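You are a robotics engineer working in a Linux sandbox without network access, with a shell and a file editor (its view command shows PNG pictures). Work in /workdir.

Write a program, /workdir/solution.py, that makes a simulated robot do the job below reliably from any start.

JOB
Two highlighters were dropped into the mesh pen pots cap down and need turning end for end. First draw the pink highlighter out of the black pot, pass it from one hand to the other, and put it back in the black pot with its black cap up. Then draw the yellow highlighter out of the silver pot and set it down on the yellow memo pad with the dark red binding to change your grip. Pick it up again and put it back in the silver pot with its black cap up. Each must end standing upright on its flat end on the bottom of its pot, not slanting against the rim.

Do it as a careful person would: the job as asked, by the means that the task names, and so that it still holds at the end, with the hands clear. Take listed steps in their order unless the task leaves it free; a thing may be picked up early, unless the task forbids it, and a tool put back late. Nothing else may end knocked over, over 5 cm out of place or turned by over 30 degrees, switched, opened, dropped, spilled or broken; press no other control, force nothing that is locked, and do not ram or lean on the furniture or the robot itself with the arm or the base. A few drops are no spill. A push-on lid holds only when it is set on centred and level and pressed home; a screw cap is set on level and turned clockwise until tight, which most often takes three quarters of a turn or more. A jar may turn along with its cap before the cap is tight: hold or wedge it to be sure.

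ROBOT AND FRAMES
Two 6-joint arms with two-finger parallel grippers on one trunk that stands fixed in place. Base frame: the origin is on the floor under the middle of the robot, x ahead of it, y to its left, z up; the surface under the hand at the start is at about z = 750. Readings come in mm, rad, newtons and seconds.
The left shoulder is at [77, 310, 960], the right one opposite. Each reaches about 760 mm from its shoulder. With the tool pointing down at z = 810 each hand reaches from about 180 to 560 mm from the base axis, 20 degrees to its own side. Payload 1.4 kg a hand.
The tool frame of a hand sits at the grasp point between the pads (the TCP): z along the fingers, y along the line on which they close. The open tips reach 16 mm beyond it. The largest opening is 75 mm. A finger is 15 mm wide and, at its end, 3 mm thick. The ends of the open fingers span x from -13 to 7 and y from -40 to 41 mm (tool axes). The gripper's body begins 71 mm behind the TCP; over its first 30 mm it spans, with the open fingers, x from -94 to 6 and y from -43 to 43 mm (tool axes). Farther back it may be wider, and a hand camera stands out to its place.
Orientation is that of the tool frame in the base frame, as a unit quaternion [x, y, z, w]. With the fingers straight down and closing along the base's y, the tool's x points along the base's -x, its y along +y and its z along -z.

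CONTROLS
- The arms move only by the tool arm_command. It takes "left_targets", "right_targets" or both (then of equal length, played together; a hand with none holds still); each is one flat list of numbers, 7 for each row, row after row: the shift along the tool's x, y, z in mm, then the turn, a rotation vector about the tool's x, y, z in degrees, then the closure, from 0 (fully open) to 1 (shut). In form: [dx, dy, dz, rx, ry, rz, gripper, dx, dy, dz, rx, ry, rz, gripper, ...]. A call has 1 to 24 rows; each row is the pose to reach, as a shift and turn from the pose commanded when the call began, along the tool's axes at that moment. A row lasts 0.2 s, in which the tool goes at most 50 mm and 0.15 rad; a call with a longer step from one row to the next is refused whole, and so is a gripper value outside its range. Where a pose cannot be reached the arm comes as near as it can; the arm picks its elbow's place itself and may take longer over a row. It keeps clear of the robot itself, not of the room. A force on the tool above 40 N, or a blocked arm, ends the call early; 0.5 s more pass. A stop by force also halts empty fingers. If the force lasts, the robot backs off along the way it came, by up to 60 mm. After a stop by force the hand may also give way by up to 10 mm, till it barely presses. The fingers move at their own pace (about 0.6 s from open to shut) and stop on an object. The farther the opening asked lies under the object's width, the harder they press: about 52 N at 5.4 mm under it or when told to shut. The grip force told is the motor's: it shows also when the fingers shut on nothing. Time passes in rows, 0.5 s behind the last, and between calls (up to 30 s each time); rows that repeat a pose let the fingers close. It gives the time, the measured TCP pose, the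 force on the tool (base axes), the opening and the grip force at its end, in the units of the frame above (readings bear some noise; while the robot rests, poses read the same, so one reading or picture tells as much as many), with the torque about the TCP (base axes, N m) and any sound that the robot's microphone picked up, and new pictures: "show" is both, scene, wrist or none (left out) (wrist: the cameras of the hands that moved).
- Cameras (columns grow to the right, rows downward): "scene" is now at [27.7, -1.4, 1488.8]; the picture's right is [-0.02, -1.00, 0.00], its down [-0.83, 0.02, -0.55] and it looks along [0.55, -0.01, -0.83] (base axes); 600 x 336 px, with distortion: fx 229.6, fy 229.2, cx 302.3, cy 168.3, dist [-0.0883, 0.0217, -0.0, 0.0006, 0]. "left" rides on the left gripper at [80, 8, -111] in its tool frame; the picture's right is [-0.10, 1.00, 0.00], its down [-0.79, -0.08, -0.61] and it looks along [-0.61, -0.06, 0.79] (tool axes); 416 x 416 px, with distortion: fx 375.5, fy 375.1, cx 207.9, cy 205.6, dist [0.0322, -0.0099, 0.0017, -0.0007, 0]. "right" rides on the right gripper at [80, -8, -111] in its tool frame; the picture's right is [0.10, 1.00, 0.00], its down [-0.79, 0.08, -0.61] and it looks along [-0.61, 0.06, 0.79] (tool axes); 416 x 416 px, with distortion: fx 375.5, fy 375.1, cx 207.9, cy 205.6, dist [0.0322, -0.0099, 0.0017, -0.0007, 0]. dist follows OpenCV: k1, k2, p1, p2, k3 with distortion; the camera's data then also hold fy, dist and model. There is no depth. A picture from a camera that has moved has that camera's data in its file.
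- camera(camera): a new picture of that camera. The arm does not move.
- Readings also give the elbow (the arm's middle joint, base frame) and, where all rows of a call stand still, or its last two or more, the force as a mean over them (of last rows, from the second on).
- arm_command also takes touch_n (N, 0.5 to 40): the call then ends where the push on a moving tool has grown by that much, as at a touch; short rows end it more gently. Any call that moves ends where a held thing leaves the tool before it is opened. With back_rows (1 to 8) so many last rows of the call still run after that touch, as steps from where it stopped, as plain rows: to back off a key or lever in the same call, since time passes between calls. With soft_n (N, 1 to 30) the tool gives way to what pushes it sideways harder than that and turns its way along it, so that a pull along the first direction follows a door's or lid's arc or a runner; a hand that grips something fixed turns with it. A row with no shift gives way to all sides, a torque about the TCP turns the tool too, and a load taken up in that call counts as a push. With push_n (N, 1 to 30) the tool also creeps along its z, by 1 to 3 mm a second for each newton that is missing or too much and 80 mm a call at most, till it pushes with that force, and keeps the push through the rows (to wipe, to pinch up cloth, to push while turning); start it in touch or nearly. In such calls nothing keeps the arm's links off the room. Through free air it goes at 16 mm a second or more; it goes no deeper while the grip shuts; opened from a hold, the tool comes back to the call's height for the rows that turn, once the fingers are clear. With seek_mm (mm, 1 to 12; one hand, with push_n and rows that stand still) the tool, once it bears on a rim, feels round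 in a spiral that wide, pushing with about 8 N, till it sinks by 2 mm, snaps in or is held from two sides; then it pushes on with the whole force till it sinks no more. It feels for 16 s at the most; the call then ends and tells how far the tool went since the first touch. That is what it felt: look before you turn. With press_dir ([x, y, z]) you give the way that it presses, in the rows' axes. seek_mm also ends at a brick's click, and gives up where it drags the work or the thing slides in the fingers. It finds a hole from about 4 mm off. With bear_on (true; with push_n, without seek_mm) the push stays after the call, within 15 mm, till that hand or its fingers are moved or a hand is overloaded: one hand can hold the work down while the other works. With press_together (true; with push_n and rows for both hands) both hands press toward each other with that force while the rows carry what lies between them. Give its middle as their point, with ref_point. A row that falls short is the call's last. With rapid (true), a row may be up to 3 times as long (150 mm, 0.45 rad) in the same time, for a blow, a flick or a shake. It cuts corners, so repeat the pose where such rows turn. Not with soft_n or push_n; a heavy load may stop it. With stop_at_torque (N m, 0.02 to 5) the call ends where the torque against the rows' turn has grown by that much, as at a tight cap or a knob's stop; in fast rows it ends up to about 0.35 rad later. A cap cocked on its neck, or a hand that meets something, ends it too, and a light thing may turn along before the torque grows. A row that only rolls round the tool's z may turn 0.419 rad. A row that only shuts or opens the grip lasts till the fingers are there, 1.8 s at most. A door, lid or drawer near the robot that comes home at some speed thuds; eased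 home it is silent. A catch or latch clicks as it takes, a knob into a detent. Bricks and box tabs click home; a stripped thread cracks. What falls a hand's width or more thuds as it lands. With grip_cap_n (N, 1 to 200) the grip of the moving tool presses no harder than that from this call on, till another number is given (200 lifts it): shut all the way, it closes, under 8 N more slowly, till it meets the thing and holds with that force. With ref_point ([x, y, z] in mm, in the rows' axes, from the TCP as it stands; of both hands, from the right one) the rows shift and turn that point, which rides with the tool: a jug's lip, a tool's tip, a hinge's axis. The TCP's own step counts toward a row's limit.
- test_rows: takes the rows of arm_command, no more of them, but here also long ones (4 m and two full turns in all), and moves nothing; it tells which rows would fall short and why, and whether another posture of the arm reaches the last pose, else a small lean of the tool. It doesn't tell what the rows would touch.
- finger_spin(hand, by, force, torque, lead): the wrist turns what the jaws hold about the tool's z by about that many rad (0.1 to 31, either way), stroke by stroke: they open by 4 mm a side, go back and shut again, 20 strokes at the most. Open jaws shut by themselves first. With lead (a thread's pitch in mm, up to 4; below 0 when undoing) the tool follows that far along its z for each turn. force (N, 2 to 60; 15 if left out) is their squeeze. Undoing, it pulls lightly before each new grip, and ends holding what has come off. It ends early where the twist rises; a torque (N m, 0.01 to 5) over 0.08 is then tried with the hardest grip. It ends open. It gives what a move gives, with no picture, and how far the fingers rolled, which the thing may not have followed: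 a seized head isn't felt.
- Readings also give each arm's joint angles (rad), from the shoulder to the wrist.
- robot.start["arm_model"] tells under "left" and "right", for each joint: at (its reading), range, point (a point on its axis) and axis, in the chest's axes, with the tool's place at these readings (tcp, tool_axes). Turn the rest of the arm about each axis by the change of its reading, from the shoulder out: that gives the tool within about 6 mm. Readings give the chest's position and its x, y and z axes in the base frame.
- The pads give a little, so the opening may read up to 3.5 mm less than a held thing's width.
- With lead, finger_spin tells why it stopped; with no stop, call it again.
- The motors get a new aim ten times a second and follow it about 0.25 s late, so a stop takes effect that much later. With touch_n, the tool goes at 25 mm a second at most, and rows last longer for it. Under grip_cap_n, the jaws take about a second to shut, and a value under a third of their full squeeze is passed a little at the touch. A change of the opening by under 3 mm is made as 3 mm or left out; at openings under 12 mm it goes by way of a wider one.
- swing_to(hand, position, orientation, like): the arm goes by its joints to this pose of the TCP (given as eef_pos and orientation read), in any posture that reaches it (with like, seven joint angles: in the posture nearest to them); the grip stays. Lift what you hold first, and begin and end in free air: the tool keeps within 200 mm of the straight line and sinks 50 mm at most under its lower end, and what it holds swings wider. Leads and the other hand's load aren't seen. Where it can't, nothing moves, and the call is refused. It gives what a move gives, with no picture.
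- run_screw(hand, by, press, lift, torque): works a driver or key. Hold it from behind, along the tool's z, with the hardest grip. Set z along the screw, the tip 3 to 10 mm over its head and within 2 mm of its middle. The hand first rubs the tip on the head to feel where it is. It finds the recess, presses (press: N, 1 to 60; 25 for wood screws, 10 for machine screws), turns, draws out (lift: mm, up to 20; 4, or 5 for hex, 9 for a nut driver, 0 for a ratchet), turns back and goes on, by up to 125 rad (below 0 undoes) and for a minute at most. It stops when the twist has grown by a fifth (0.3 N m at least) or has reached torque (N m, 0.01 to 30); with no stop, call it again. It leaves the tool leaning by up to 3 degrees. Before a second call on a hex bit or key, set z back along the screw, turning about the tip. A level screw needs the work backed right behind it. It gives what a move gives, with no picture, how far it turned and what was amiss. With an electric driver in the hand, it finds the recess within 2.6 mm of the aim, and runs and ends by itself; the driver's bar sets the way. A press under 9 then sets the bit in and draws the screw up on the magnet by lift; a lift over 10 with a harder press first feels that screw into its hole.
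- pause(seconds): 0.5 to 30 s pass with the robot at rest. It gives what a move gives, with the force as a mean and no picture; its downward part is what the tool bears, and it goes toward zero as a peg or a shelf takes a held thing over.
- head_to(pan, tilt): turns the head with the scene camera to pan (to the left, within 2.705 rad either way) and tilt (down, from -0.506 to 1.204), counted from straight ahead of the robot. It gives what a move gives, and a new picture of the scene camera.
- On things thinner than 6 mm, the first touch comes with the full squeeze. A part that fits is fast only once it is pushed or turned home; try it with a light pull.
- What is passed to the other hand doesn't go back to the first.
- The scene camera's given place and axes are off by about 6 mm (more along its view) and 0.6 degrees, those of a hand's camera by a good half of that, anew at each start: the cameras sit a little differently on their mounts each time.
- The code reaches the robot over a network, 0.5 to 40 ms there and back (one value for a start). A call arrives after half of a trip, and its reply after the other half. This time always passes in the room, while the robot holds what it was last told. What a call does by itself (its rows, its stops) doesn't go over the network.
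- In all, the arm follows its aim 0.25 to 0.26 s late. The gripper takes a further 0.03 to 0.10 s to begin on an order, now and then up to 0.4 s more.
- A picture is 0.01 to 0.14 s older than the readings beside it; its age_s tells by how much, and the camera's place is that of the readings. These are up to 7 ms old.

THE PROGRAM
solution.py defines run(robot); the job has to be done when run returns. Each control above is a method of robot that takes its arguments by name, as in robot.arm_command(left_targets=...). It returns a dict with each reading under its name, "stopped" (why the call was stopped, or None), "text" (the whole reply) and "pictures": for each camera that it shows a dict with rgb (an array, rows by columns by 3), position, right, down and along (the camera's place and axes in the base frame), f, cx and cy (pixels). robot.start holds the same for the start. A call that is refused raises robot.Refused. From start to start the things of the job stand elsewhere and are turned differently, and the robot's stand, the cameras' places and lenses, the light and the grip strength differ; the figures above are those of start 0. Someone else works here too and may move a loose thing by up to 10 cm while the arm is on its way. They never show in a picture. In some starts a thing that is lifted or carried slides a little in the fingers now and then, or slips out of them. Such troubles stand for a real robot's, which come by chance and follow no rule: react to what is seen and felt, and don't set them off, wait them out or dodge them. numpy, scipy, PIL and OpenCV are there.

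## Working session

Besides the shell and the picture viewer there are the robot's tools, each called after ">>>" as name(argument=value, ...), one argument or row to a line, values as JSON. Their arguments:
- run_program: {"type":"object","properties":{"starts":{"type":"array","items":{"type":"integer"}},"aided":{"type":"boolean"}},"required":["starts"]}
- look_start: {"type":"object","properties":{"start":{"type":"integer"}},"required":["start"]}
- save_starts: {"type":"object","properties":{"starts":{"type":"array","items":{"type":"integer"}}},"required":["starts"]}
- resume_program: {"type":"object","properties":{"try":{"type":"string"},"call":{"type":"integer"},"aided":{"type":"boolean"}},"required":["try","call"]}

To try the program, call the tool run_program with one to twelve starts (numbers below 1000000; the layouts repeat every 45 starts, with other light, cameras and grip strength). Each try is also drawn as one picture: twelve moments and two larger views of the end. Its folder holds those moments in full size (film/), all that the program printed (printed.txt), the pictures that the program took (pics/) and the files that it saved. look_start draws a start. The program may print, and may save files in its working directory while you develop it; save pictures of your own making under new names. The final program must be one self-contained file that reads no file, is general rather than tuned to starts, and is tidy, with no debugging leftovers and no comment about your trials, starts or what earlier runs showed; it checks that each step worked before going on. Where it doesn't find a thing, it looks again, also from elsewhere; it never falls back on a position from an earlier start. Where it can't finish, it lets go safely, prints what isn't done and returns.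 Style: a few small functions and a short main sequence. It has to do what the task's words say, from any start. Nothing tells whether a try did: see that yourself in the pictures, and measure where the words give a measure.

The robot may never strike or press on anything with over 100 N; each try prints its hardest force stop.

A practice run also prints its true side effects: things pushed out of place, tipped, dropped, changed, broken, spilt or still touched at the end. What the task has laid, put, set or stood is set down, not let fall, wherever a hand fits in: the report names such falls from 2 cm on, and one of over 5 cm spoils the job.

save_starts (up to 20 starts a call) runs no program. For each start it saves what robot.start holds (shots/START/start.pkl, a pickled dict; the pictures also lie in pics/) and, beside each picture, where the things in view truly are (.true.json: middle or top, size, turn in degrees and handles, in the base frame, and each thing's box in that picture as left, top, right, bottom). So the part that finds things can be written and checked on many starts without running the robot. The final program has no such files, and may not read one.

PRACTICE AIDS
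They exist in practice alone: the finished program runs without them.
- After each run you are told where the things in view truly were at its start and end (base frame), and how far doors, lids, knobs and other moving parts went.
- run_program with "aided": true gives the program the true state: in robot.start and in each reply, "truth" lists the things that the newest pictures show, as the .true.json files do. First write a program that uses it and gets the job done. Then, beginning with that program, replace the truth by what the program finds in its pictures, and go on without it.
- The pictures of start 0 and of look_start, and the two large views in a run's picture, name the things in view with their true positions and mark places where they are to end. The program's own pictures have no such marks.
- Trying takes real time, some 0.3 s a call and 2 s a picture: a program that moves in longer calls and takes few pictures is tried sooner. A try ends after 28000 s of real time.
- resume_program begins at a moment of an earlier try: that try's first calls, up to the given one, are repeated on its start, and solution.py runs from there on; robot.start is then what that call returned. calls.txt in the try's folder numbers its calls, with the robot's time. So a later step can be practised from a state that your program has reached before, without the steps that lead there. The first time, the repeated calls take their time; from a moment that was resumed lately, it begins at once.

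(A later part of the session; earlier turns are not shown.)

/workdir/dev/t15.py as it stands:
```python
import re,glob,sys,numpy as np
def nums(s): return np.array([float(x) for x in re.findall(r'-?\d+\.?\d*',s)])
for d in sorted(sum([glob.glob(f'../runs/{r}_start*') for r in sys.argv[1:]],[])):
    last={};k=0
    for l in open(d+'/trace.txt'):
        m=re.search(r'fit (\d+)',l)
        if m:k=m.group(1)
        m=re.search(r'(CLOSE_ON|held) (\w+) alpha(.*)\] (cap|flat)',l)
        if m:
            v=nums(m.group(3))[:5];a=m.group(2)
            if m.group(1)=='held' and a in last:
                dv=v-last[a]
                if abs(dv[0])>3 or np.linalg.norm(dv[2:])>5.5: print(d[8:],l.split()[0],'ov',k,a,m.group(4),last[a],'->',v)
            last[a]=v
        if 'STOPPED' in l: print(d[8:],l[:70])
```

```bash
cd /workdir/dev; cat src/f_steps.py src/g_main.py
```

```text
# ---------------------------------------------------------------- steps

def grip_choices():
    """Poses of a pen in the tool's axes, for grips at either end, and a cost for each."""
    grips, costs = [], []
    for angle, depth in grid([-75, -60, -45, -20, 0, 20, 40, 60, 75, 90, 105], [4, 11]):
        free, pinch = np.sin(angle * DEG) * X + np.cos(angle * DEG) * Z, np.array([1, 0, depth])
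        for origin, axis in ((pinch - 10 * free, free), (pinch + (PEN_LENGTH - 13) * free, -free)):
            grips.append(frame(origin, axis, np.cross(Y, axis)))
            costs.append(0.15 * (depth - 4) + 1.5 * (angle < -30))
    return np.array(grips), np.array(costs)


GRIPS, GRIP_COSTS = grip_choices()
RAISES = np.array([0, 1, 2, 4, 7, 11])  # how far short of its support a pen may have to be let go
STEADY_REACH = 710.0  # farther from its shoulder, a hand is too jerky to grip beside a rim
OVER_PAD, OVER_POT = 70 * Z, 112 * Z  # from where a pen is lowered


def by_cap(grips):
    return norm(grips[..., :3, 3]) > PEN_LENGTH / 2


def way_out(pen):
    """The lift that takes a pen out of a pot without dragging on the wall or the rim."""
    return 115 * unit(Z + 0.7 * pen[2, 2] * pen[:3, 2])


def stand_options(desk, arm, name, grips):
    """For each grip: poses of the pen upright in its pot, free end down, and their costs."""
    middle = desk.homes.get(POT_OF[name], desk.things[POT_OF[name]])[:3, 3]
    home = arm.way_home(middle)
    pens = rigid(middle + POT_FLOOR * Z + np.clip(norm(home) - STEADY_REACH, 0, 15) * unit(home)) @ spins(36)
    pens = np.where(by_cap(grips)[:, None, None, None], pens, pens @ FLIP)
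    return pens, desk.rate_visits(arm, pens @ inverse(grips)[:, None], OVER_POT)


def stand_cost(desk, arm, name):
    return np.where(by_cap(GRIPS), stand_options(desk, arm, name, GRIPS)[1].min(1), np.inf)


def finish_cost(desk, arm, name):
    """For each grip by this arm: the cost of standing the pen, directly or by way of the other hand."""
    if name in desk.takers:
        return stand_cost(desk, arm, name) + (0 if arm is desk.takers[name] else np.inf)
    passing = (GRIP_COSTS + stand_cost(desk, arm.other, name)).min() + 10 * by_cap(GRIPS)
    return passing if name == "pink" else np.where(by_cap(GRIPS), stand_cost(desk, arm, name), passing + 12)


def lay_options(desk, arm, name, grips):
    """For each grip: poses of the pen on the pad, and their costs, with that of going on from there."""
    pad, spots, axes = desk.things["pad"], grid([-22, 0, 22], [-40, 0, 40], [0])[:, None], circle(24)
    pens = lying(desk, apply(pad, spots), axes @ pad[:3, :3].T).reshape(-1, 1, 4, 4) @ spins(2)
    overhang = (abs(spots) + PEN_LENGTH / 2 * abs(axes) - [*PAD_HALF, 0]).clip(0).sum(-1)
    regrip = np.full(len(pens), 50 if name == "yellow" and not desk.laid else np.inf)
    for taker in desk.arms:
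        for grip, cost in zip(GRIPS, GRIP_COSTS + finish_cost(desk, taker, name)):
            if np.isfinite(cost):
                regrip = np.minimum(regrip, cost + desk.rate_visits(taker, pens @ inverse(grip), 115 * Z).min(1))
    onward = regrip + (norm(spots) / 40 + overhang / 15).ravel()
    cost = desk.rate_visits(arm, pens @ inverse(grips)[:, None, None], OVER_PAD) + onward[:, None]
    return np.tile(pens.reshape(-1, 4, 4), (len(grips), 1, 1, 1)), cost.reshape(len(grips), -1)


def onward_cost(desk, arm, name, pen):
    """For each grip by this arm: the cost of all that follows the pick."""
    finish = finish_cost(desk, arm, name)
    if arm is not desk.takers.get(name, arm) or name == "pink" and potted(desk, name, pen) and name not in desk.takers:
        return finish
    lay = lay_options(desk, arm, name, GRIPS)[1].min(1)
    return lay if name == "yellow" and not desk.laid else np.minimum(finish, lay + 20)


def pick_risk(desk, arm, tools):
    """The cost of what makes a grip unsure: a slant, a poor view, a pot close by, a long reach."""
    below_rim = (TABLE + POT_RIM + 10 - (tools @ arm.mount)[..., 2, 3]).clip(0)
    swept = np.vstack([finger for opening in (AJAR, 27, 14) for finger in fingers(opening)])
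    room = np.min([distance_to(pot, desk.things[pot], apply(tools, swept[:, :3])) - swept[:, 3]
                   for pot in POT_OF.values()], (0, -1))
    reach = norm(arm.way_home(tools[..., :3, 3]))
    risk = 4 * abs(tools[..., 2, 1]) + below_rim / 50 + 20 * np.exp(-room / 2) + (reach - 600).clip(0) / 30
    return np.where((reach < STEADY_REACH) & (room > 1), risk, np.inf)


def plan_pick(desk, name):
    """Costs by arm, grip and turn about the pen, and the pen's poses for those turns."""
    pen = desk.things.pop(name)
    onward = [onward_cost(desk, arm, name, pen) + GRIP_COSTS for arm in desk.arms]
    desk.things[name], pens = pen, pen @ spins(36)
    tools = pens @ inverse(GRIPS)[:, None]
    return np.array([desk.rate_visits(arm, tools, way_out(pen)) + pick_risk(desk, arm, tools) + cost[:, None]
                     for arm, cost in zip(desk.arms, onward)]), pens


def carry_pot(desk, arm, name, goal):
    """Carry a pen's pot by its rim to another place."""
    pot, lift = POT_OF[name], rigid(14 * Z)
    locate(desk, pot)
    start = desk.things.pop(pot)
    shift, radial = rigid(goal[:3, 3] - start[:3, 3]), np.tile(circle(24), (2, 1))
    rim = frame(start[:3, 3] + POT_WALL * radial + (POT_RIM - 9) * Z, -Z, np.cross(Z, radial) * np.repeat([1, -1], 24)[:, None])
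    tools = rim @ rigid(turn=along(np.linspace(-30, 45, 6) * DEG, Y))[:, None] @ rigid(-8 * Z)
    cost = desk.rate_visits(arm, tools, 14 * Z, 26) + 0.2 * abs(np.arange(6) - 3)[:, None]
    desk.things.pop(name, None)
    cost += desk.rate_visits(arm, shift @ tools, 14 * Z, 26)
    desk.things[pot] = start
    tool = tools[cheapest(cost, f"carry the {pot}")]
    desk.park(arm.other)
    desk.travel(arm, tool @ rigid(-STANDOFF * Z))
    if not sight(desk, arm, snapshot(arm, start[:3, 3]), pot) or norm(desk.things[pot][:3, 3] - start[:3, 3]) > 6:
        raise Setback(f"the {pot} is not where it was")
    arm.opening, arm.retreat = 26, arm.pose()
    arm.glide(tool @ rigid(-25 * Z))
    arm.glide(tool, 10, 1.5)
    arm.grip(SHUT)
    for stop in (lift @ tool, lift @ shift @ tool, shift @ tool):
        arm.retreat = stop @ rigid(-STANDOFF * Z)
        arm.glide(stop, 8, 2)
    desk.things[pot] = goal
    arm.let_go(26)
    locate(desk, pot)


def fetch_pot(desk, name):
    """Bring a pot nearer to the arm that cannot reach it."""
    pot = POT_OF[name]
    here = desk.things[pot]
    far = max(desk.arms, key=lambda arm: -arm.side * here[1, 3])
    reach = norm(far.way_home(np.r_[here[None, :3, 3], DESK]))
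    way = np.linspace(here[:3, 3], DESK, 10)
    free = (reach[1:] < min(reach[0], STEADY_REACH) - 45) & (distance_to("pad", desk.things["pad"], DESK) > POT_RADIUS + 6)
    for other in set(POT_OF.values()) - {pot}:
        free &= distance_to(other, desk.things[other], way).min(0) > POT_RADIUS + 25
    goal = DESK[cheapest(np.where(free, norm(DESK - here[:3, 3]), np.inf), f"bring the {pot} nearer")]
    desk.homes.setdefault(pot, here)
    carry_pot(desk, far.other, name, rigid(goal))


def return_pot(desk, arm, name):
    pot = POT_OF[name]
    carry_pot(desk, arm, name, desk.homes[pot])
    if norm(desk.things[pot][:3, 3] - desk.homes[pot][:3, 3]) < 25:
        del desk.homes[pot]


def close_on(desk, arm, pen, grip, observe):
    """Reach for a pen along the fingers, correcting the way by what is seen, and grip it."""
    arm.opening = AJAR
    desk.travel(arm, pen @ inverse(grip) @ rigid(-STANDOFF * Z))
    arm.retreat = arm.pose()
    arm.shunned.append(arm.q)  # until the grip has worked
    for distance, tolerance in ((30, 3), (0, 1.5), (0, 1.3)):
        seen = observe()
        pen = frame(seen[:3, 3], seen[:3, 2], pen[:3, 0])
        arm.glide(pen @ inverse(grip) @ rigid(-distance * Z), 12, tolerance)
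    arm.grip(SHUT)
    if not 10 < arm.gap < 14.7:
        raise Setback(f"the {arm.name} hand did not close squarely on the pen")
    arm.shunned.pop()
    arm.held, arm.retreat = grip, None


def pick(desk, name):
    def observe():
        pinch = (pens[turn] @ inverse(GRIPS[grip]))[:3, 3]
        desk.things[name] = watch_resting(snapshot(arm, pinch), name, desk.things[name], pinch)
        return desk.things[name]

    cost, pens = plan_pick(desk, name)
    if np.isinf(cost).all() and name == "pink" and name not in desk.takers and potted(desk, name, pens[0]):
        return fetch_pot(desk, name)
    which, grip, turn = cheapest(cost, f"grip the {name} pen")
    arm = desk.arms[which]
    desk.park(arm.other)
    close_on(desk, arm, pens[turn], GRIPS[grip], observe)
    arm.retreat = rigid(way_out(desk.things.pop(name))) @ arm.pose()
    arm.withdraw()


def plan_handover(desk, giver, name):
    """Where the giver holds the pen out, and the pen's pose and grip for the other hand."""
    taker = giver.other
    grip_cost = GRIP_COSTS + stand_cost(desk, taker, name).clip(None, 30)
    grip_cost[by_cap(GRIPS) == by_cap(giver.held)] = np.inf
    grips = np.argsort(grip_cost)[:3]
    middles = RANDOM.uniform([330, -100, 890], [480, 150, 990], (400, 3))
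    pens = (frame(middles, RANDOM.normal(size=(400, 3))) @ rigid(-PEN_LENGTH / 2 * Z))[:, None] @ spins(12)
    offers, takes = pens @ inverse(giver.held), pens[:, None] @ inverse(GRIPS[grips])[:, None]
    give, take = desk.rate_visits(giver, offers, -30 * Z), desk.rate_visits(taker, takes, -30 * Z) + grip_cost[grips, None]
    total = give.min(1) + take.min((1, 2)) + middles[:, 2] / 200
    plans = []
    for k in np.argsort(total)[:min(40, np.isfinite(total).sum())]:
        offer, (grip, turn) = offers[k, give[k].argmin()], cheapest(take[k], "take the pen")
        (a, a_radii), (b, b_radii) = [arm.spheres(arm.solve(tool @ rigid(along([0, -STANDOFF], Z))), AJAR)
                                      for arm, tool in ((giver, offer), (taker, takes[k, grip, turn]))]
        apart = min((distance_to_spheres(centres, a_radii, b) - b_radii).min() for centres in a)
        plans.append((total[k] + np.exp((50 - apart) / 10), offer, pens[k, turn], GRIPS[grips[grip]]))
    return plans[cheapest([plan[0] for plan in plans], "pass the pen")[0]][1:]


def hand_over(desk, giver, name):
    taker = giver.other
    offer, pen, grip = plan_handover(desk, giver, name)
    desk.park(taker)
    desk.travel(giver, offer)
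    close_on(desk, taker, pen, grip, lambda: watch_held(giver, name, [taker, giver]))
    desk.takers[name] = taker
    giver.let_go(AJAR + 10)
    desk.park(giver)


def lower(desk, arm, name, pen):
    """Bring the held pen down from above into this pose, watching how it sits in the fingers."""
    def goal():
        tools = rigid(along(RAISES, Z)) @ pen @ inverse(arm.held)
        return tools[cheapest(desk.rate(arm, tools) + RAISES, f"set the {name} pen down")]

    watch_held(arm, name, [arm, arm.other])
    arm.retreat = rigid(OVER_POT) @ goal()
    arm.glide(arm.retreat, 20, 5)
    for _ in range(3):
        tool = goal()
        arm.glide(rigid(8 * Z) @ tool, 20, 2)
        watch_held(arm, name, [arm, arm.other])
        if norm(between(tool, goal())[3:]) < 2 * DEG:
            break
    arm.glide(goal(), 2, 1.3)


def lay(desk, arm, name, pen):
    """Lay the held pen down in this pose."""
    tool = pen @ inverse(arm.held)
    desk.park(arm.other)
    desk.travel(arm, rigid(OVER_PAD) @ tool)
    arm.retreat = arm.pose()
    arm.glide(rigid(8 * Z) @ tool, 20, 2)
    arm.glide(tool, 2, 2)
    desk.things[name], desk.just_laid = pen, True
    arm.let_go(21, AJAR)


def stand(desk, arm, name, pen):
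    """Stand the held pen in its pot, while the other hand watches from the side."""
    pot, helper, tool = POT_OF[name], arm.other, pen @ inverse(arm.held)
    planned_for = desk.things[pot]
    desk.park(helper)
    desk.travel(arm, rigid(OVER_POT) @ tool)
    arm.claims = list(arm.solve(np.array([tool, tool @ rigid(-STANDOFF * Z)])))
    points = np.r_[apply(planned_for, EXTENT[pot]), apply(rigid(OVER_POT) @ pen, EXTENT[name] * [0.5, 0.5, 0.8])]
    view = look_at(desk, helper, points, 240, lambda toward, q: 5 * (1 - abs(toward @ tool[:3, 1])))
    if not sight(desk, helper, view, pot):
        helper.shunned.append(helper.q)
        locate(desk, pot)
        raise Setback(f"the {pot} was not in sight")
    shift = (desk.things[pot] - planned_for)[:3, 3]
    if norm(shift) > 15:
        raise Setback(f"the {pot} has been moved")
    lower(desk, arm, name, rigid(shift) @ pen)
    desk.things[name] = arm.pose() @ arm.held
    arm.let_go(AJAR + 15)


def put_aside(desk, arm, name):
    """Let go of a pen as low over a free part of the desk as the hand can bring it."""
    axes = unit(RANDOM.normal(size=(4000, 3)) * [1, 1, 0.4])
    feet = RANDOM.choice(DESK[(DESK[:, 0] > 280) & (DESK[:, 0] < 500) & (abs(DESK[:, 1]) < 220)], len(axes)) + PEN_RADIUS * Z
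    pens = frame(feet + along(PEN_LENGTH * (axes[:, 2] < 0), -axes), axes, RANDOM.normal(size=axes.shape))
    tools, middles = pens @ inverse(arm.held), pen_point(pens)
    crowding = sum((90 - distance_to(*thing, middles)).clip(0) for thing in desk.things.items())
    lay(desk, arm, name, pens[cheapest(desk.rate_visits(arm, tools, OVER_PAD) + middles[:, 2] + crowding, "let go")])


def may_stand(desk, name):
    return name in desk.takers if name == "pink" else desk.laid


def go_on(desk, arm, name):
    """Take the next step with a held pen: stand it, pass it, lay it down or else put it back."""
    pot, held = POT_OF[name], arm.held[None]
    if pot in desk.homes:
        return return_pot(desk, arm.other, name)
    (upright, standing), (flat, laying) = stand_options(desk, arm, name, held), lay_options(desk, arm, name, held)
    can_stand = by_cap(arm.held) and np.isfinite(standing).any()
    passing = name == "pink" or desk.laid and not by_cap(arm.held)
    if may_stand(desk, name) and can_stand:
        stand(desk, arm, name, upright[0, standing.argmin()])
    elif passing and name not in desk.takers and np.isfinite(stand_cost(desk, arm.other, name)).any():
        hand_over(desk, arm, name)
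    elif np.isfinite(laying).any():
        lay(desk, arm, name, flat[0, laying.argmin()])
    elif np.isfinite(standing).any():
        stand(desk, arm, name, upright[0, standing.argmin()])
    else:
        put_aside(desk, arm, name)


# ---------------------------------------------------------------- the job

def stands(desk, name):
    return desk.things[name][2, 2] > np.cos(4 * DEG) and potted(desk, name, desk.things[name])


def on_pad(desk, pen):
    return distance_to("pad", desk.things["pad"], pen_point(pen)) < PEN_RADIUS + 2


def recover(desk):
    """Take the hands out of tight places."""
    for arm in desk.arms:
        arm.claims = []
        with suppress(Setback):
            if arm.retreat is not None and arm.held is None:
                arm.grip(max(arm.opening, 26))
            arm.withdraw()


def persist(desk, rounds, step, *args):
    """Repeat a step, whatever setbacks it meets, until it says that its work is done; give the count."""
    for count in range(rounds):
        try:
            if step(desk, *args):
                return count
        except Setback as why:
            print(f"Setback: {why}")
            recover(desk)
    raise Setback("there were too many setbacks")


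def advance(desk, name):
    """Take the next step with a pen; True once it is seen standing cap up in its pot."""
    for arm in desk.arms:
        if arm.held is not None:
            go_on(desk, arm, name)
            return False
    if desk.just_laid:
        locate(desk, "pad")
    locate(desk, name)
    if desk.just_laid and name == "yellow":
        desk.laid |= on_pad(desk, desk.things[name])
    desk.just_laid = False
    if may_stand(desk, name) and stands(desk, name):
        return True
    pick(desk, name)
    return False


def run(robot):
    desk, undone = Desk(robot), set(POT_OF)
    try:
        persist(desk, 5, survey)
        # Work on one pen can upset the other, so the job ends only on a pen that needs nothing more.
        for name in list(POT_OF) * 3:
            undone.add(name)
            steps = persist(desk, 30, advance, name)
            undone.remove(name)
            if steps == 0:
                break
        print("Both highlighters stand cap up in their pots.")
    except Setback as why:
        print(f"Stopped, as {why}. Not turned over: the {' and the '.join(sorted(undone))} highlighter.")
    for arm in desk.arms:
        with suppress(Setback):
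            if arm.held is not None:
                put_aside(desk, arm, name)
            desk.park(arm)
```

>>> run_program(
  starts=[79,84,86,2018,4020,48,98,23],
)

```text
start 79: the program ran to its end; ended at 308 s after 225 calls; force stops 0; side effects: none; picture: runs/018_start79/film.png
truly, at the start (base frame, mm): highlighter middle [550.0, 256.0, 816.0], turned 135.0 degrees; pen pot top [556.0, 263.0, 754.0], turned 136.0 degrees; highlighter middle [500.0, -88.0, 815.0], turned -169.0 degrees; memo pad middle [563.0, 55.0, 754.0], turned 78.0 degrees; pen pot spare top [500.0, -80.0, 754.0], turned 0.0 degrees; artificial flower bunch middle [357.0, 561.0, 852.0], turned 4.0 degrees; flower pot middle [373.0, 578.0, 781.0], turned 4.0 degrees; marker cap middle [492.0, 565.0, 862.0], turned 83.0 degrees; pen pot middle [500.0, -80.0, 799.0], turned 0.0 degrees; marker cap middle [506.0, 565.0, 862.0], turned 90.0 degrees; highlighter cap middle [500.0, -63.0, 773.0], turned -169.0 degrees; marker cap middle [503.0, 607.0, 861.0], turned 180.0 degrees; black-capped marker middle [493.0, 546.0, 814.0], turned 83.0 degrees; blue-capped marker middle [506.0, 546.0, 814.0], turned 90.0 degrees; red-capped marker middle [504.0, 588.0, 814.0], turned 180.0 degrees; ballpoint cap middle [591.0, 509.0, 865.0], turned 90.0 degrees
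truly, at the end (base frame, mm): highlighter middle [542.0, 254.0, 815.0], turned 143.0 degrees; pen pot top [556.0, 262.0, 754.0], turned 135.0 degrees; highlighter middle [500.0, -80.0, 815.0], turned 75.0 degrees; memo pad middle [563.0, 55.0, 754.0], turned 78.0 degrees; pen pot spare top [500.0, -80.0, 754.0], turned 0.0 degrees; artificial flower bunch middle [357.0, 561.0, 852.0], turned 4.0 degrees; highlighter cap middle [542.0, 254.0, 864.0], turned 143.0 degrees; marker cap middle [492.0, 565.0, 862.0], turned 83.0 degrees; flower pot middle [373.0, 578.0, 781.0], turned 4.0 degrees; ballpoint cap middle [591.0, 509.0, 865.0], turned 90.0 degrees; ballpoint cap middle [611.0, 509.0, 865.0], turned 22.0 degrees; pen pot middle [556.0, 262.0, 799.0], turned 135.0 degrees; red-capped marker middle [504.0, 588.0, 814.0], turned 180.0 degrees; ballpoint pen middle [591.0, 527.0, 816.0], turned 90.0 degrees; pen stand middle [550.0, 559.0, 791.0], turned 0.0 degrees; highlighter cap middle [500.0, -80.0, 864.0], turned 75.0 degrees
[223] Both highlighters stand cap up in their pots.

start 84: the program ran to its end; ended at 314 s after 232 calls; force stops 0; side effects: none; picture: runs/018_start84/film.png
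truly, at the start (base frame, mm): highlighter middle [521.0, 265.0, 816.0], turned 0.0 degrees; pen pot top [521.0, 256.0, 754.0], turned 1.0 degrees; highlighter middle [500.0, -88.0, 815.0], turned -169.0 degrees; memo pad middle [554.0, 30.0, 754.0], turned 88.0 degrees; artificial flower bunch middle [357.0, 561.0, 852.0], turned 4.0 degrees; flower pot middle [373.0, 578.0, 781.0], turned 4.0 degrees; marker cap middle [492.0, 565.0, 862.0], turned 83.0 degrees; marker cap middle [506.0, 565.0, 862.0], turned 90.0 degrees; pen pot middle [500.0, -80.0, 799.0], turned 0.0 degrees; marker cap middle [503.0, 607.0, 861.0], turned 180.0 degrees; black-capped marker middle [493.0, 546.0, 814.0], turned 83.0 degrees; highlighter cap middle [500.0, -63.0, 773.0], turned -169.0 degrees; blue-capped marker middle [506.0, 546.0, 814.0], turned 90.0 degrees; red-capped marker middle [504.0, 588.0, 814.0], turned 180.0 degrees; ballpoint cap middle [591.0, 509.0, 865.0], turned 90.0 degrees; ballpoint cap middle [591.0, 545.0, 862.0], turned 89.0 degrees
truly, at the end (base frame, mm): highlighter middle [517.0, 244.0, 815.0], turned -159.0 degrees; pen pot top [520.0, 254.0, 754.0], turned 1.0 degrees; highlighter middle [500.0, -81.0, 815.0], turned 16.0 degrees; memo pad middle [554.0, 30.0, 754.0], turned 88.0 degrees; artificial flower bunch middle [357.0, 561.0, 852.0], turned 4.0 degrees; highlighter cap middle [517.0, 244.0, 864.0], turned -159.0 degrees; marker cap middle [492.0, 565.0, 862.0], turned 83.0 degrees; marker cap middle [506.0, 565.0, 862.0], turned 90.0 degrees; flower pot middle [373.0, 578.0, 781.0], turned 4.0 degrees; black-capped marker middle [493.0, 546.0, 814.0], turned 83.0 degrees; blue-capped marker middle [506.0, 546.0, 814.0], turned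 90.0 degrees; pen pot middle [520.0, 254.0, 799.0], turned 1.0 degrees; ballpoint cap middle [591.0, 509.0, 865.0], turned 90.0 degrees; ballpoint cap middle [611.0, 509.0, 865.0], turned 22.0 degrees; ballpoint cap middle [591.0, 545.0, 862.0], turned 89.0 degrees; red-capped marker middle [504.0, 588.0, 814.0], turned 180.0 degrees
[230] Both highlighters stand cap up in their pots.

start 86: the program ran to its end; ended at 274 s after 202 calls; force stops 0; side effects: none; picture: runs/018_start86/film.png
truly, at the start (base frame, mm): highlighter middle [508.0, 306.0, 816.0], turned 9.0 degrees; pen pot top [510.0, 297.0, 754.0], turned 9.0 degrees; highlighter middle [478.0, -87.0, 815.0], turned -172.0 degrees; memo pad middle [392.0, 87.0, 754.0], turned 159.0 degrees; artificial flower bunch middle [357.0, 561.0, 852.0], turned 4.0 degrees; flower pot middle [373.0, 578.0, 781.0], turned 4.0 degrees; pen pot middle [479.0, -79.0, 799.0], turned -3.0 degrees; marker cap middle [492.0, 565.0, 862.0], turned 83.0 degrees; highlighter cap middle [480.0, -62.0, 773.0], turned -172.0 degrees; marker cap middle [506.0, 565.0, 862.0], turned 90.0 degrees; marker cap middle [503.0, 607.0, 861.0], turned 180.0 degrees; black-capped marker middle [493.0, 546.0, 814.0], turned 83.0 degrees; blue-capped marker middle [506.0, 546.0, 814.0], turned 90.0 degrees; red-capped marker middle [504.0, 588.0, 814.0], turned 180.0 degrees; ballpoint cap middle [591.0, 509.0, 865.0], turned 90.0 degrees; ballpoint cap middle [591.0, 545.0, 862.0], turned 89.0 degrees
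truly, at the end (base frame, mm): highlighter middle [503.0, 283.0, 815.0], turned 64.0 degrees; pen pot top [509.0, 297.0, 754.0], turned 10.0 degrees; highlighter middle [477.0, -78.0, 815.0], turned 7.0 degrees; memo pad middle [392.0, 87.0, 754.0], turned 159.0 degrees; pen pot spare top [478.0, -79.0, 754.0], turned -4.0 degrees; artificial flower bunch middle [357.0, 561.0, 852.0], turned 4.0 degrees; highlighter cap middle [503.0, 283.0, 864.0], turned 64.0 degrees; marker cap middle [492.0, 565.0, 862.0], turned 83.0 degrees; marker cap middle [506.0, 565.0, 862.0], turned 90.0 degrees; flower pot middle [373.0, 578.0, 781.0], turned 4.0 degrees; pen pot middle [509.0, 297.0, 799.0], turned 10.0 degrees; black-capped marker middle [493.0, 546.0, 814.0], turned 83.0 degrees; blue-capped marker middle [506.0, 546.0, 814.0], turned 90.0 degrees; ballpoint cap middle [591.0, 509.0, 865.0], turned 90.0 degrees; ballpoint cap middle [611.0, 509.0, 865.0], turned 22.0 degrees; highlighter cap middle [477.0, -78.0, 864.0], turned 7.0 degrees
[200] Both highlighters stand cap up in their pots.

start 2018: the program ran to its end; ended at 286 s after 207 calls; force stops 0; side effects: none; picture: runs/018_start2018/film.png
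truly, at the start (base frame, mm): highlighter middle [533.0, 253.0, 816.0], turned -65.0 degrees; pen pot top [525.0, 249.0, 754.0], turned -65.0 degrees; highlighter middle [466.0, -116.0, 815.0], turned 179.0 degrees; memo pad middle [306.0, -73.0, 754.0], turned 96.0 degrees; artificial flower bunch middle [307.0, 511.0, 852.0], turned 4.0 degrees; flower pot middle [323.0, 528.0, 781.0], turned 4.0 degrees; marker cap middle [442.0, 515.0, 862.0], turned 83.0 degrees; marker cap middle [456.0, 515.0, 862.0], turned 90.0 degrees; marker cap middle [453.0, 557.0, 861.0], turned 180.0 degrees; black-capped marker middle [443.0, 496.0, 814.0], turned 83.0 degrees; blue-capped marker middle [456.0, 496.0, 814.0], turned 90.0 degrees; red-capped marker middle [454.0, 538.0, 814.0], turned 180.0 degrees; pen pot middle [468.0, -108.0, 799.0], turned -11.0 degrees; highlighter cap middle [471.0, -91.0, 773.0], turned 179.0 degrees; ballpoint cap middle [541.0, 459.0, 865.0], turned 90.0 degrees; ballpoint cap middle [541.0, 495.0, 862.0], turned 89.0 degrees
truly, at the end (base frame, mm): highlighter middle [516.0, 240.0, 815.0], turned 60.0 degrees; pen pot top [525.0, 249.0, 754.0], turned -65.0 degrees; highlighter middle [472.0, -105.0, 815.0], turned 26.0 degrees; memo pad middle [306.0, -73.0, 754.0], turned 96.0 degrees; artificial flower bunch middle [307.0, 511.0, 852.0], turned 4.0 degrees; marker cap middle [442.0, 515.0, 862.0], turned 83.0 degrees; marker cap middle [453.0, 557.0, 861.0], turned 180.0 degrees; black-capped marker middle [443.0, 496.0, 814.0], turned 83.0 degrees; ballpoint cap middle [541.0, 459.0, 865.0], turned 90.0 degrees; highlighter cap middle [516.0, 240.0, 864.0], turned 60.0 degrees; flower pot middle [323.0, 528.0, 781.0], turned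 4.0 degrees; ballpoint cap middle [541.0, 495.0, 862.0], turned 89.0 degrees; ballpoint cap middle [561.0, 459.0, 865.0], turned 22.0 degrees; red-capped marker middle [454.0, 538.0, 814.0], turned 180.0 degrees; ballpoint cap middle [564.0, 495.0, 862.0], turned 8.0 degrees; pen stand middle [500.0, 509.0, 791.0], turned 0.0 degrees
[205] Both highlighters stand cap up in their pots.

start 4020: the program ran to its end; ended at 273 s after 200 calls; force stops 0; side effects: none; picture: runs/018_start4020/film.png
truly, at the start (base frame, mm): highlighter middle [546.0, 105.0, 816.0], turned -148.0 degrees; pen pot top [541.0, 113.0, 754.0], turned -148.0 degrees; highlighter middle [530.0, -43.0, 815.0], turned -35.0 degrees; memo pad middle [389.0, 131.0, 754.0], turned -96.0 degrees; pen pot middle [524.0, -49.0, 799.0], turned 135.0 degrees; highlighter cap middle [512.0, -61.0, 773.0], turned -35.0 degrees; pen pot middle [541.0, 113.0, 799.0], turned -148.0 degrees; highlighter cap middle [532.0, 126.0, 773.0], turned -148.0 degrees; artificial flower bunch middle [357.0, 561.0, 852.0], turned 4.0 degrees
truly, at the end (base frame, mm): highlighter middle [539.0, 115.0, 815.0], turned -106.0 degrees; highlighter middle [522.0, -47.0, 815.0], turned -15.0 degrees; memo pad middle [389.0, 131.0, 754.0], turned -96.0 degrees; pen pot spare top [524.0, -49.0, 754.0], turned 135.0 degrees; artificial flower bunch middle [357.0, 561.0, 852.0], turned 4.0 degrees; marker cap middle [506.0, 565.0, 862.0], turned 90.0 degrees; flower pot middle [373.0, 578.0, 781.0], turned 4.0 degrees; ballpoint cap middle [591.0, 509.0, 865.0], turned 90.0 degrees; ballpoint cap middle [611.0, 509.0, 865.0], turned 22.0 degrees; red-capped marker middle [504.0, 588.0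, 814.0], turned 180.0 degrees; highlighter cap middle [539.0, 115.0, 864.0], turned -106.0 degrees; pen stand middle [550.0, 559.0, 791.0], turned 0.0 degrees; highlighter cap middle [522.0, -47.0, 864.0], turned -15.0 degrees; pen pot middle [541.0, 113.0, 799.0], turned -148.0 degrees
[198] Both highlighters stand cap up in their pots.

start 48: the program ran to its end; ended at 310 s after 214 calls; force stops 0; side effects: none; picture: runs/018_start48/film.png
truly, at the start (base frame, mm): highlighter middle [611.0, 228.0, 816.0], turned -12.0 degrees; pen pot top [609.0, 219.0, 754.0], turned -12.0 degrees; highlighter middle [552.0, -6.0, 815.0], turned -74.0 degrees; memo pad middle [397.0, 25.0, 754.0], turned 139.0 degrees; pen pot spare top [544.0, -7.0, 754.0], turned 95.0 degrees; highlighter cap middle [527.0, -9.0, 773.0], turned -74.0 degrees; pen pot middle [544.0, -7.0, 799.0], turned 95.0 degrees; pen pot middle [609.0, 219.0, 799.0], turned -12.0 degrees; artificial flower bunch middle [357.0, 561.0, 852.0], turned 4.0 degrees; highlighter cap middle [606.0, 204.0, 773.0], turned -12.0 degrees; marker cap middle [492.0, 565.0, 862.0], turned 83.0 degrees; flower pot middle [373.0, 578.0, 781.0], turned 4.0 degrees; blue-capped marker middle [506.0, 546.0, 814.0], turned 90.0 degrees; red-capped marker middle [504.0, 588.0, 814.0], turned 180.0 degrees
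truly, at the end (base frame, mm): highlighter middle [595.0, 206.0, 815.0], turned 5.0 degrees; pen pot top [608.0, 219.0, 754.0], turned -11.0 degrees; highlighter middle [542.0, -7.0, 815.0], turned 45.0 degrees; memo pad middle [397.0, 25.0, 754.0], turned 139.0 degrees; pen pot spare top [544.0, -7.0, 754.0], turned 95.0 degrees; artificial flower bunch middle [357.0, 561.0, 852.0], turned 4.0 degrees; marker cap middle [492.0, 565.0, 862.0], turned 83.0 degrees; marker cap middle [506.0, 565.0, 862.0], turned 90.0 degrees; flower pot middle [373.0, 578.0, 781.0], turned 4.0 degrees; ballpoint cap middle [591.0, 509.0, 865.0], turned 90.0 degrees; red-capped marker middle [504.0, 588.0, 814.0], turned 180.0 degrees; ballpoint cap middle [611.0, 509.0, 865.0], turned 22.0 degrees; highlighter cap middle [595.0, 206.0, 864.0], turned 5.0 degrees; pen stand middle [550.0, 559.0, 791.0], turned 0.0 degrees; pen pot middle [608.0, 219.0, 799.0], turned -11.0 degrees
[212] Both highlighters stand cap up in their pots.

start 98: the program ran to its end; ended at 438 s after 307 calls; force stops 0; side effects: none; picture: runs/018_start98/film.png
truly, at the start (base frame, mm): highlighter middle [610.0, 258.0, 816.0], turned -163.0 degrees; pen pot top [607.0, 267.0, 754.0], turned -162.0 degrees; highlighter middle [554.0, 3.0, 815.0], turned -19.0 degrees; memo pad middle [457.0, 166.0, 754.0], turned -89.0 degrees; pen pot spare top [550.0, -4.0, 754.0], turned 151.0 degrees; pen pot middle [550.0, -4.0, 799.0], turned 151.0 degrees; highlighter cap middle [542.0, -19.0, 773.0], turned -19.0 degrees; pen pot middle [607.0, 267.0, 799.0], turned -162.0 degrees; highlighter cap middle [602.0, 282.0, 773.0], turned -163.0 degrees; artificial flower bunch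 middle [357.0, 561.0, 852.0], turned 4.0 degrees
truly, at the end (base frame, mm): highlighter middle [606.0, 265.0, 815.0], turned -9.0 degrees; highlighter middle [549.0, -5.0, 815.0], turned -4.0 degrees; memo pad middle [457.0, 166.0, 754.0], turned -89.0 degrees; artificial flower bunch middle [357.0, 561.0, 852.0], turned 4.0 degrees; marker cap middle [492.0, 565.0, 862.0], turned 83.0 degrees; marker cap middle [506.0, 565.0, 862.0], turned 90.0 degrees; flower pot middle [373.0, 578.0, 781.0], turned 4.0 degrees; black-capped marker middle [493.0, 546.0, 814.0], turned 83.0 degrees; blue-capped marker middle [506.0, 546.0, 814.0], turned 90.0 degrees; ballpoint cap middle [591.0, 509.0, 865.0], turned 90.0 degrees; highlighter cap middle [606.0, 265.0, 864.0], turned -9.0 degrees; red-capped marker middle [504.0, 588.0, 814.0], turned 180.0 degrees; ballpoint cap middle [611.0, 509.0, 865.0], turned 22.0 degrees; ballpoint cap middle [591.0, 545.0, 862.0], turned 89.0 degrees; ballpoint cap middle [614.0, 545.0, 862.0], turned 8.0 degrees; ballpoint pen middle [591.0, 527.0, 816.0], turned 90.0 degrees
[156] Setback: the black pot is not where it was
[305] Both highlighters stand cap up in their pots.

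start 23: the program ran to its end; ended at 276 s after 197 calls; force stops 0; side effects: none; picture: runs/018_start23/film.png
truly, at the start (base frame, mm): highlighter middle [490.0, 64.0, 816.0], turned 104.0 degrees; pen pot top [499.0, 66.0, 754.0], turned 105.0 degrees; highlighter middle [446.0, -105.0, 815.0], turned 129.0 degrees; memo pad middle [339.0, 77.0, 754.0], turned -47.0 degrees; pen pot spare top [453.0, -101.0, 754.0], turned -62.0 degrees; artificial flower bunch middle [307.0, 511.0, 852.0], turned 4.0 degrees; marker cap middle [442.0, 515.0, 862.0], turned 83.0 degrees; marker cap middle [456.0, 515.0, 862.0], turned 90.0 degrees; flower pot middle [323.0, 528.0, 781.0], turned 4.0 degrees; pen pot middle [453.0, -101.0, 799.0], turned -62.0 degrees; marker cap middle [453.0, 557.0, 861.0], turned 180.0 degrees; black-capped marker middle [443.0, 496.0, 814.0], turned 83.0 degrees; blue-capped marker middle [456.0, 496.0, 814.0], turned 90.0 degrees; red-capped marker middle [454.0, 538.0, 814.0], turned 180.0 degrees; ballpoint cap middle [541.0, 459.0, 865.0], turned 90.0 degrees; ballpoint cap middle [541.0, 495.0, 862.0], turned 89.0 degrees
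truly, at the end (base frame, mm): highlighter middle [498.0, 63.0, 815.0], turned 91.0 degrees; pen pot top [499.0, 66.0, 754.0], turned 104.0 degrees; highlighter middle [452.0, -103.0, 815.0], turned -45.0 degrees; memo pad middle [339.0, 77.0, 754.0], turned -47.0 degrees; artificial flower bunch middle [307.0, 511.0, 852.0], turned 4.0 degrees; marker cap middle [442.0, 515.0, 862.0], turned 83.0 degrees; marker cap middle [453.0, 557.0, 861.0], turned 180.0 degrees; black-capped marker middle [443.0, 496.0, 814.0], turned 83.0 degrees; ballpoint cap middle [541.0, 459.0, 865.0], turned 90.0 degrees; flower pot middle [323.0, 528.0, 781.0], turned 4.0 degrees; ballpoint cap middle [541.0, 495.0, 862.0], turned 89.0 degrees; ballpoint cap middle [561.0, 459.0, 865.0], turned 22.0 degrees; red-capped marker middle [454.0, 538.0, 814.0], turned 180.0 degrees; ballpoint cap middle [564.0, 495.0, 862.0], turned 8.0 degrees; pen stand middle [500.0, 509.0, 791.0], turned 0.0 degrees; highlighter cap middle [452.0, -103.0, 864.0], turned -45.0 degrees
[195] Both highlighters stand cap up in their pots.
```

```bash
cd /workdir/dev; python t14.py ../runs/018_* 2>&1 | tail -30; python t15.py ../runs/018_* 2>&1 | tail -50; grep -h "PRINT\|NONE\|STOPPED\|cpu" ../runs/018_*/trace.txt
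```

```text
[205 284s] PRINT Both highlighters stand cap up in their pots.
[207 286s] cpu 28.835825931
[195 272s] PRINT Both highlighters stand cap up in their pots.
[197 276s] cpu 28.087457778
[198 270s] PRINT Both highlighters stand cap up in their pots.
[200 274s] cpu 27.145357135
[212 305s] PRINT Both highlighters stand cap up in their pots.
[214 310s] cpu 29.862819682999998
[223 304s] PRINT Both highlighters stand cap up in their pots.
[225 308s] cpu 27.843927050999998
[230 309s] PRINT Both highlighters stand cap up in their pots.
[232 314s] cpu 27.138595188
[200 270s] PRINT Both highlighters stand cap up in their pots.
[202 274s] cpu 27.969725919
[156 217s] PRINT Setback: the black pot is not where it was
[305 434s] PRINT Both highlighters stand cap up in their pots.
[307 438s] cpu 35.970005064
```

View /workdir/runs/018_start84/film.png

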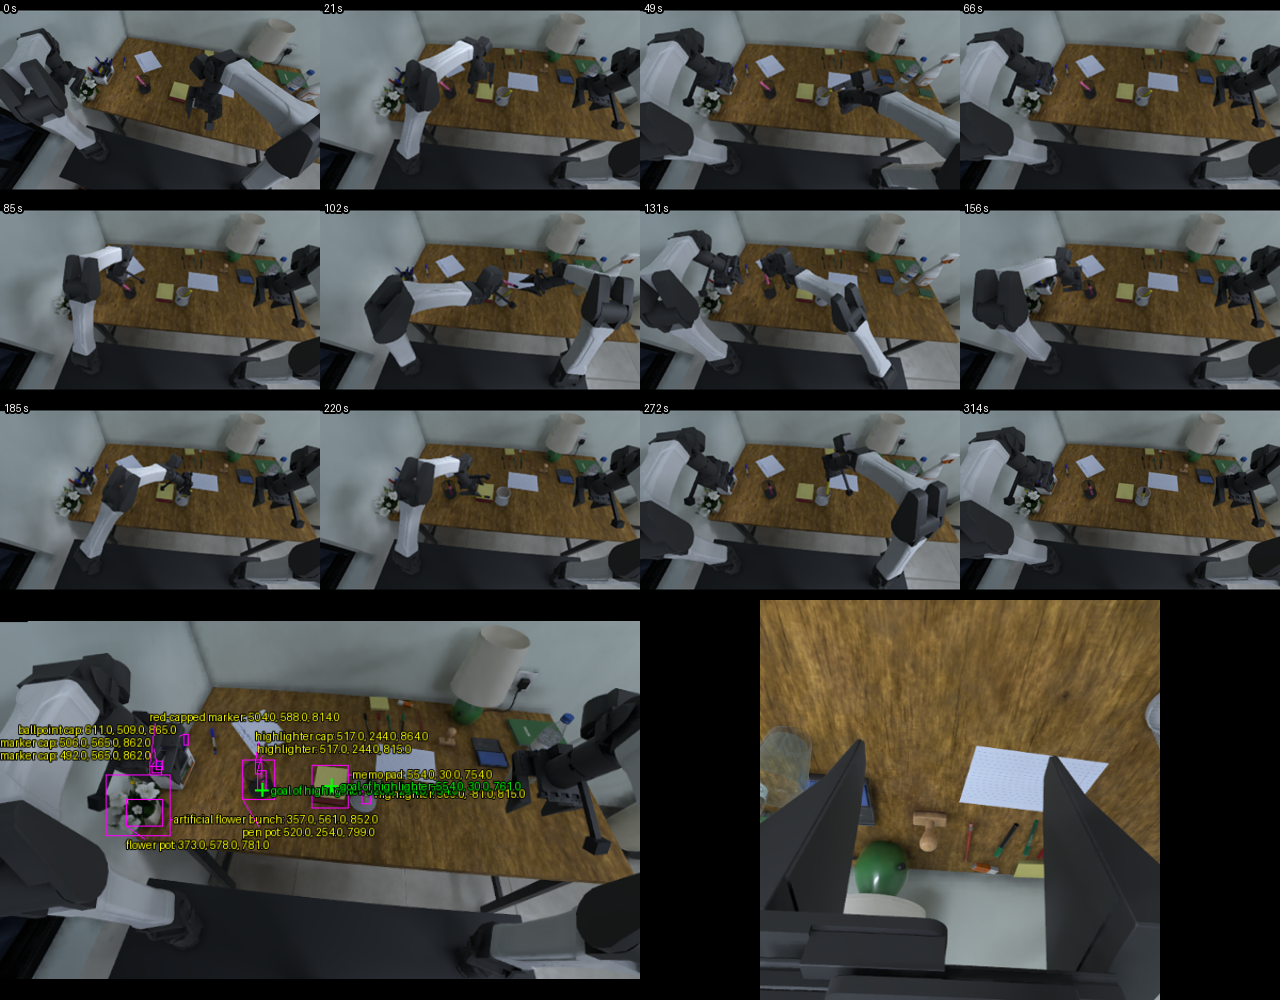

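```bash
cd /workdir/dev; cat t14.py; cat t15.py; R=$(cd ../runs; ls -d 018_*); python t14.py $R | tail -30; python t15.py $R | tail -50
```

```text
import re,glob,sys
from core import *
np.set_printoptions(precision=1,suppress=True,linewidth=200)
def nums(s): return np.array([float(x) for x in re.findall(r'-?\d+\.?\d*',s)])
for d in sorted(sum([glob.glob(f'../runs/{r}_start*') for r in sys.argv[1:]],[])):
    pots={};cur=None
    for l in open(d+'/trace.txt'):
        m=re.search(r'fit \d+ (\w+ pot) share (\S+).*\[(.*)\]$',l.strip())
        if m and float(m.group(2))>.4: pots[m.group(1)]=rigid([*nums(m.group(3))[:2],750])
        m=re.search(r'plan grip the (\w+) pen \S+ (.*)',l)
        if m: name=m.group(1);_,g,t=map(int,nums(m.group(2)))
        if 'CLOSE_ON' in l and 'tilt 1' in l and 145<float(l.split('tilt')[1])<155 and g is not None:
            v=nums(l.split('mid')[1]);ax=unit(v[3:6]);pen=frame(v[:3]-64.25*ax,ax,Z+X/1e3)@spins(36)[t];tool=pen@inverse(GRIPS[g]);out=[]
            for o in (40,27,14):
                x,z,r=FINGER.T
                out.append(min((distance_to('black pot',pots[POT_OF[name]],apply(tool,np.c_[x,s*(o/2+r),z]))-r).min() for s in(-1,1)))
            cur=(d[8:],name,l.split('alpha')[1][:6],'dt'[g//2%2],f'slant {tool[2,1]:.2f}',np.array(out));g=None
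        if cur and ' grip ' in l and 'gap' in l: print(*cur,l.split('gap')[1].strip());cur=None
import re,glob,sys,numpy as np
def nums(s): return np.array([float(x) for x in re.findall(r'-?\d+\.?\d*',s)])
for d in sorted(sum([glob.glob(f'../runs/{r}_start*') for r in sys.argv[1:]],[])):
    last={};k=0
    for l in open(d+'/trace.txt'):
        m=re.search(r'fit (\d+)',l)
        if m:k=m.group(1)
        m=re.search(r'(CLOSE_ON|held) (\w+) alpha(.*)\] (cap|flat)',l)
        if m:
            v=nums(m.group(3))[:5];a=m.group(2)
            if m.group(1)=='held' and a in last:
                dv=v-last[a]
                if abs(dv[0])>3 or np.linalg.norm(dv[2:])>5.5: print(d[8:],l.split()[0],'ov',k,a,m.group(4),last[a],'->',v)
            last[a]=v
        if 'STOPPED' in l: print(d[8:],l[:70])
```

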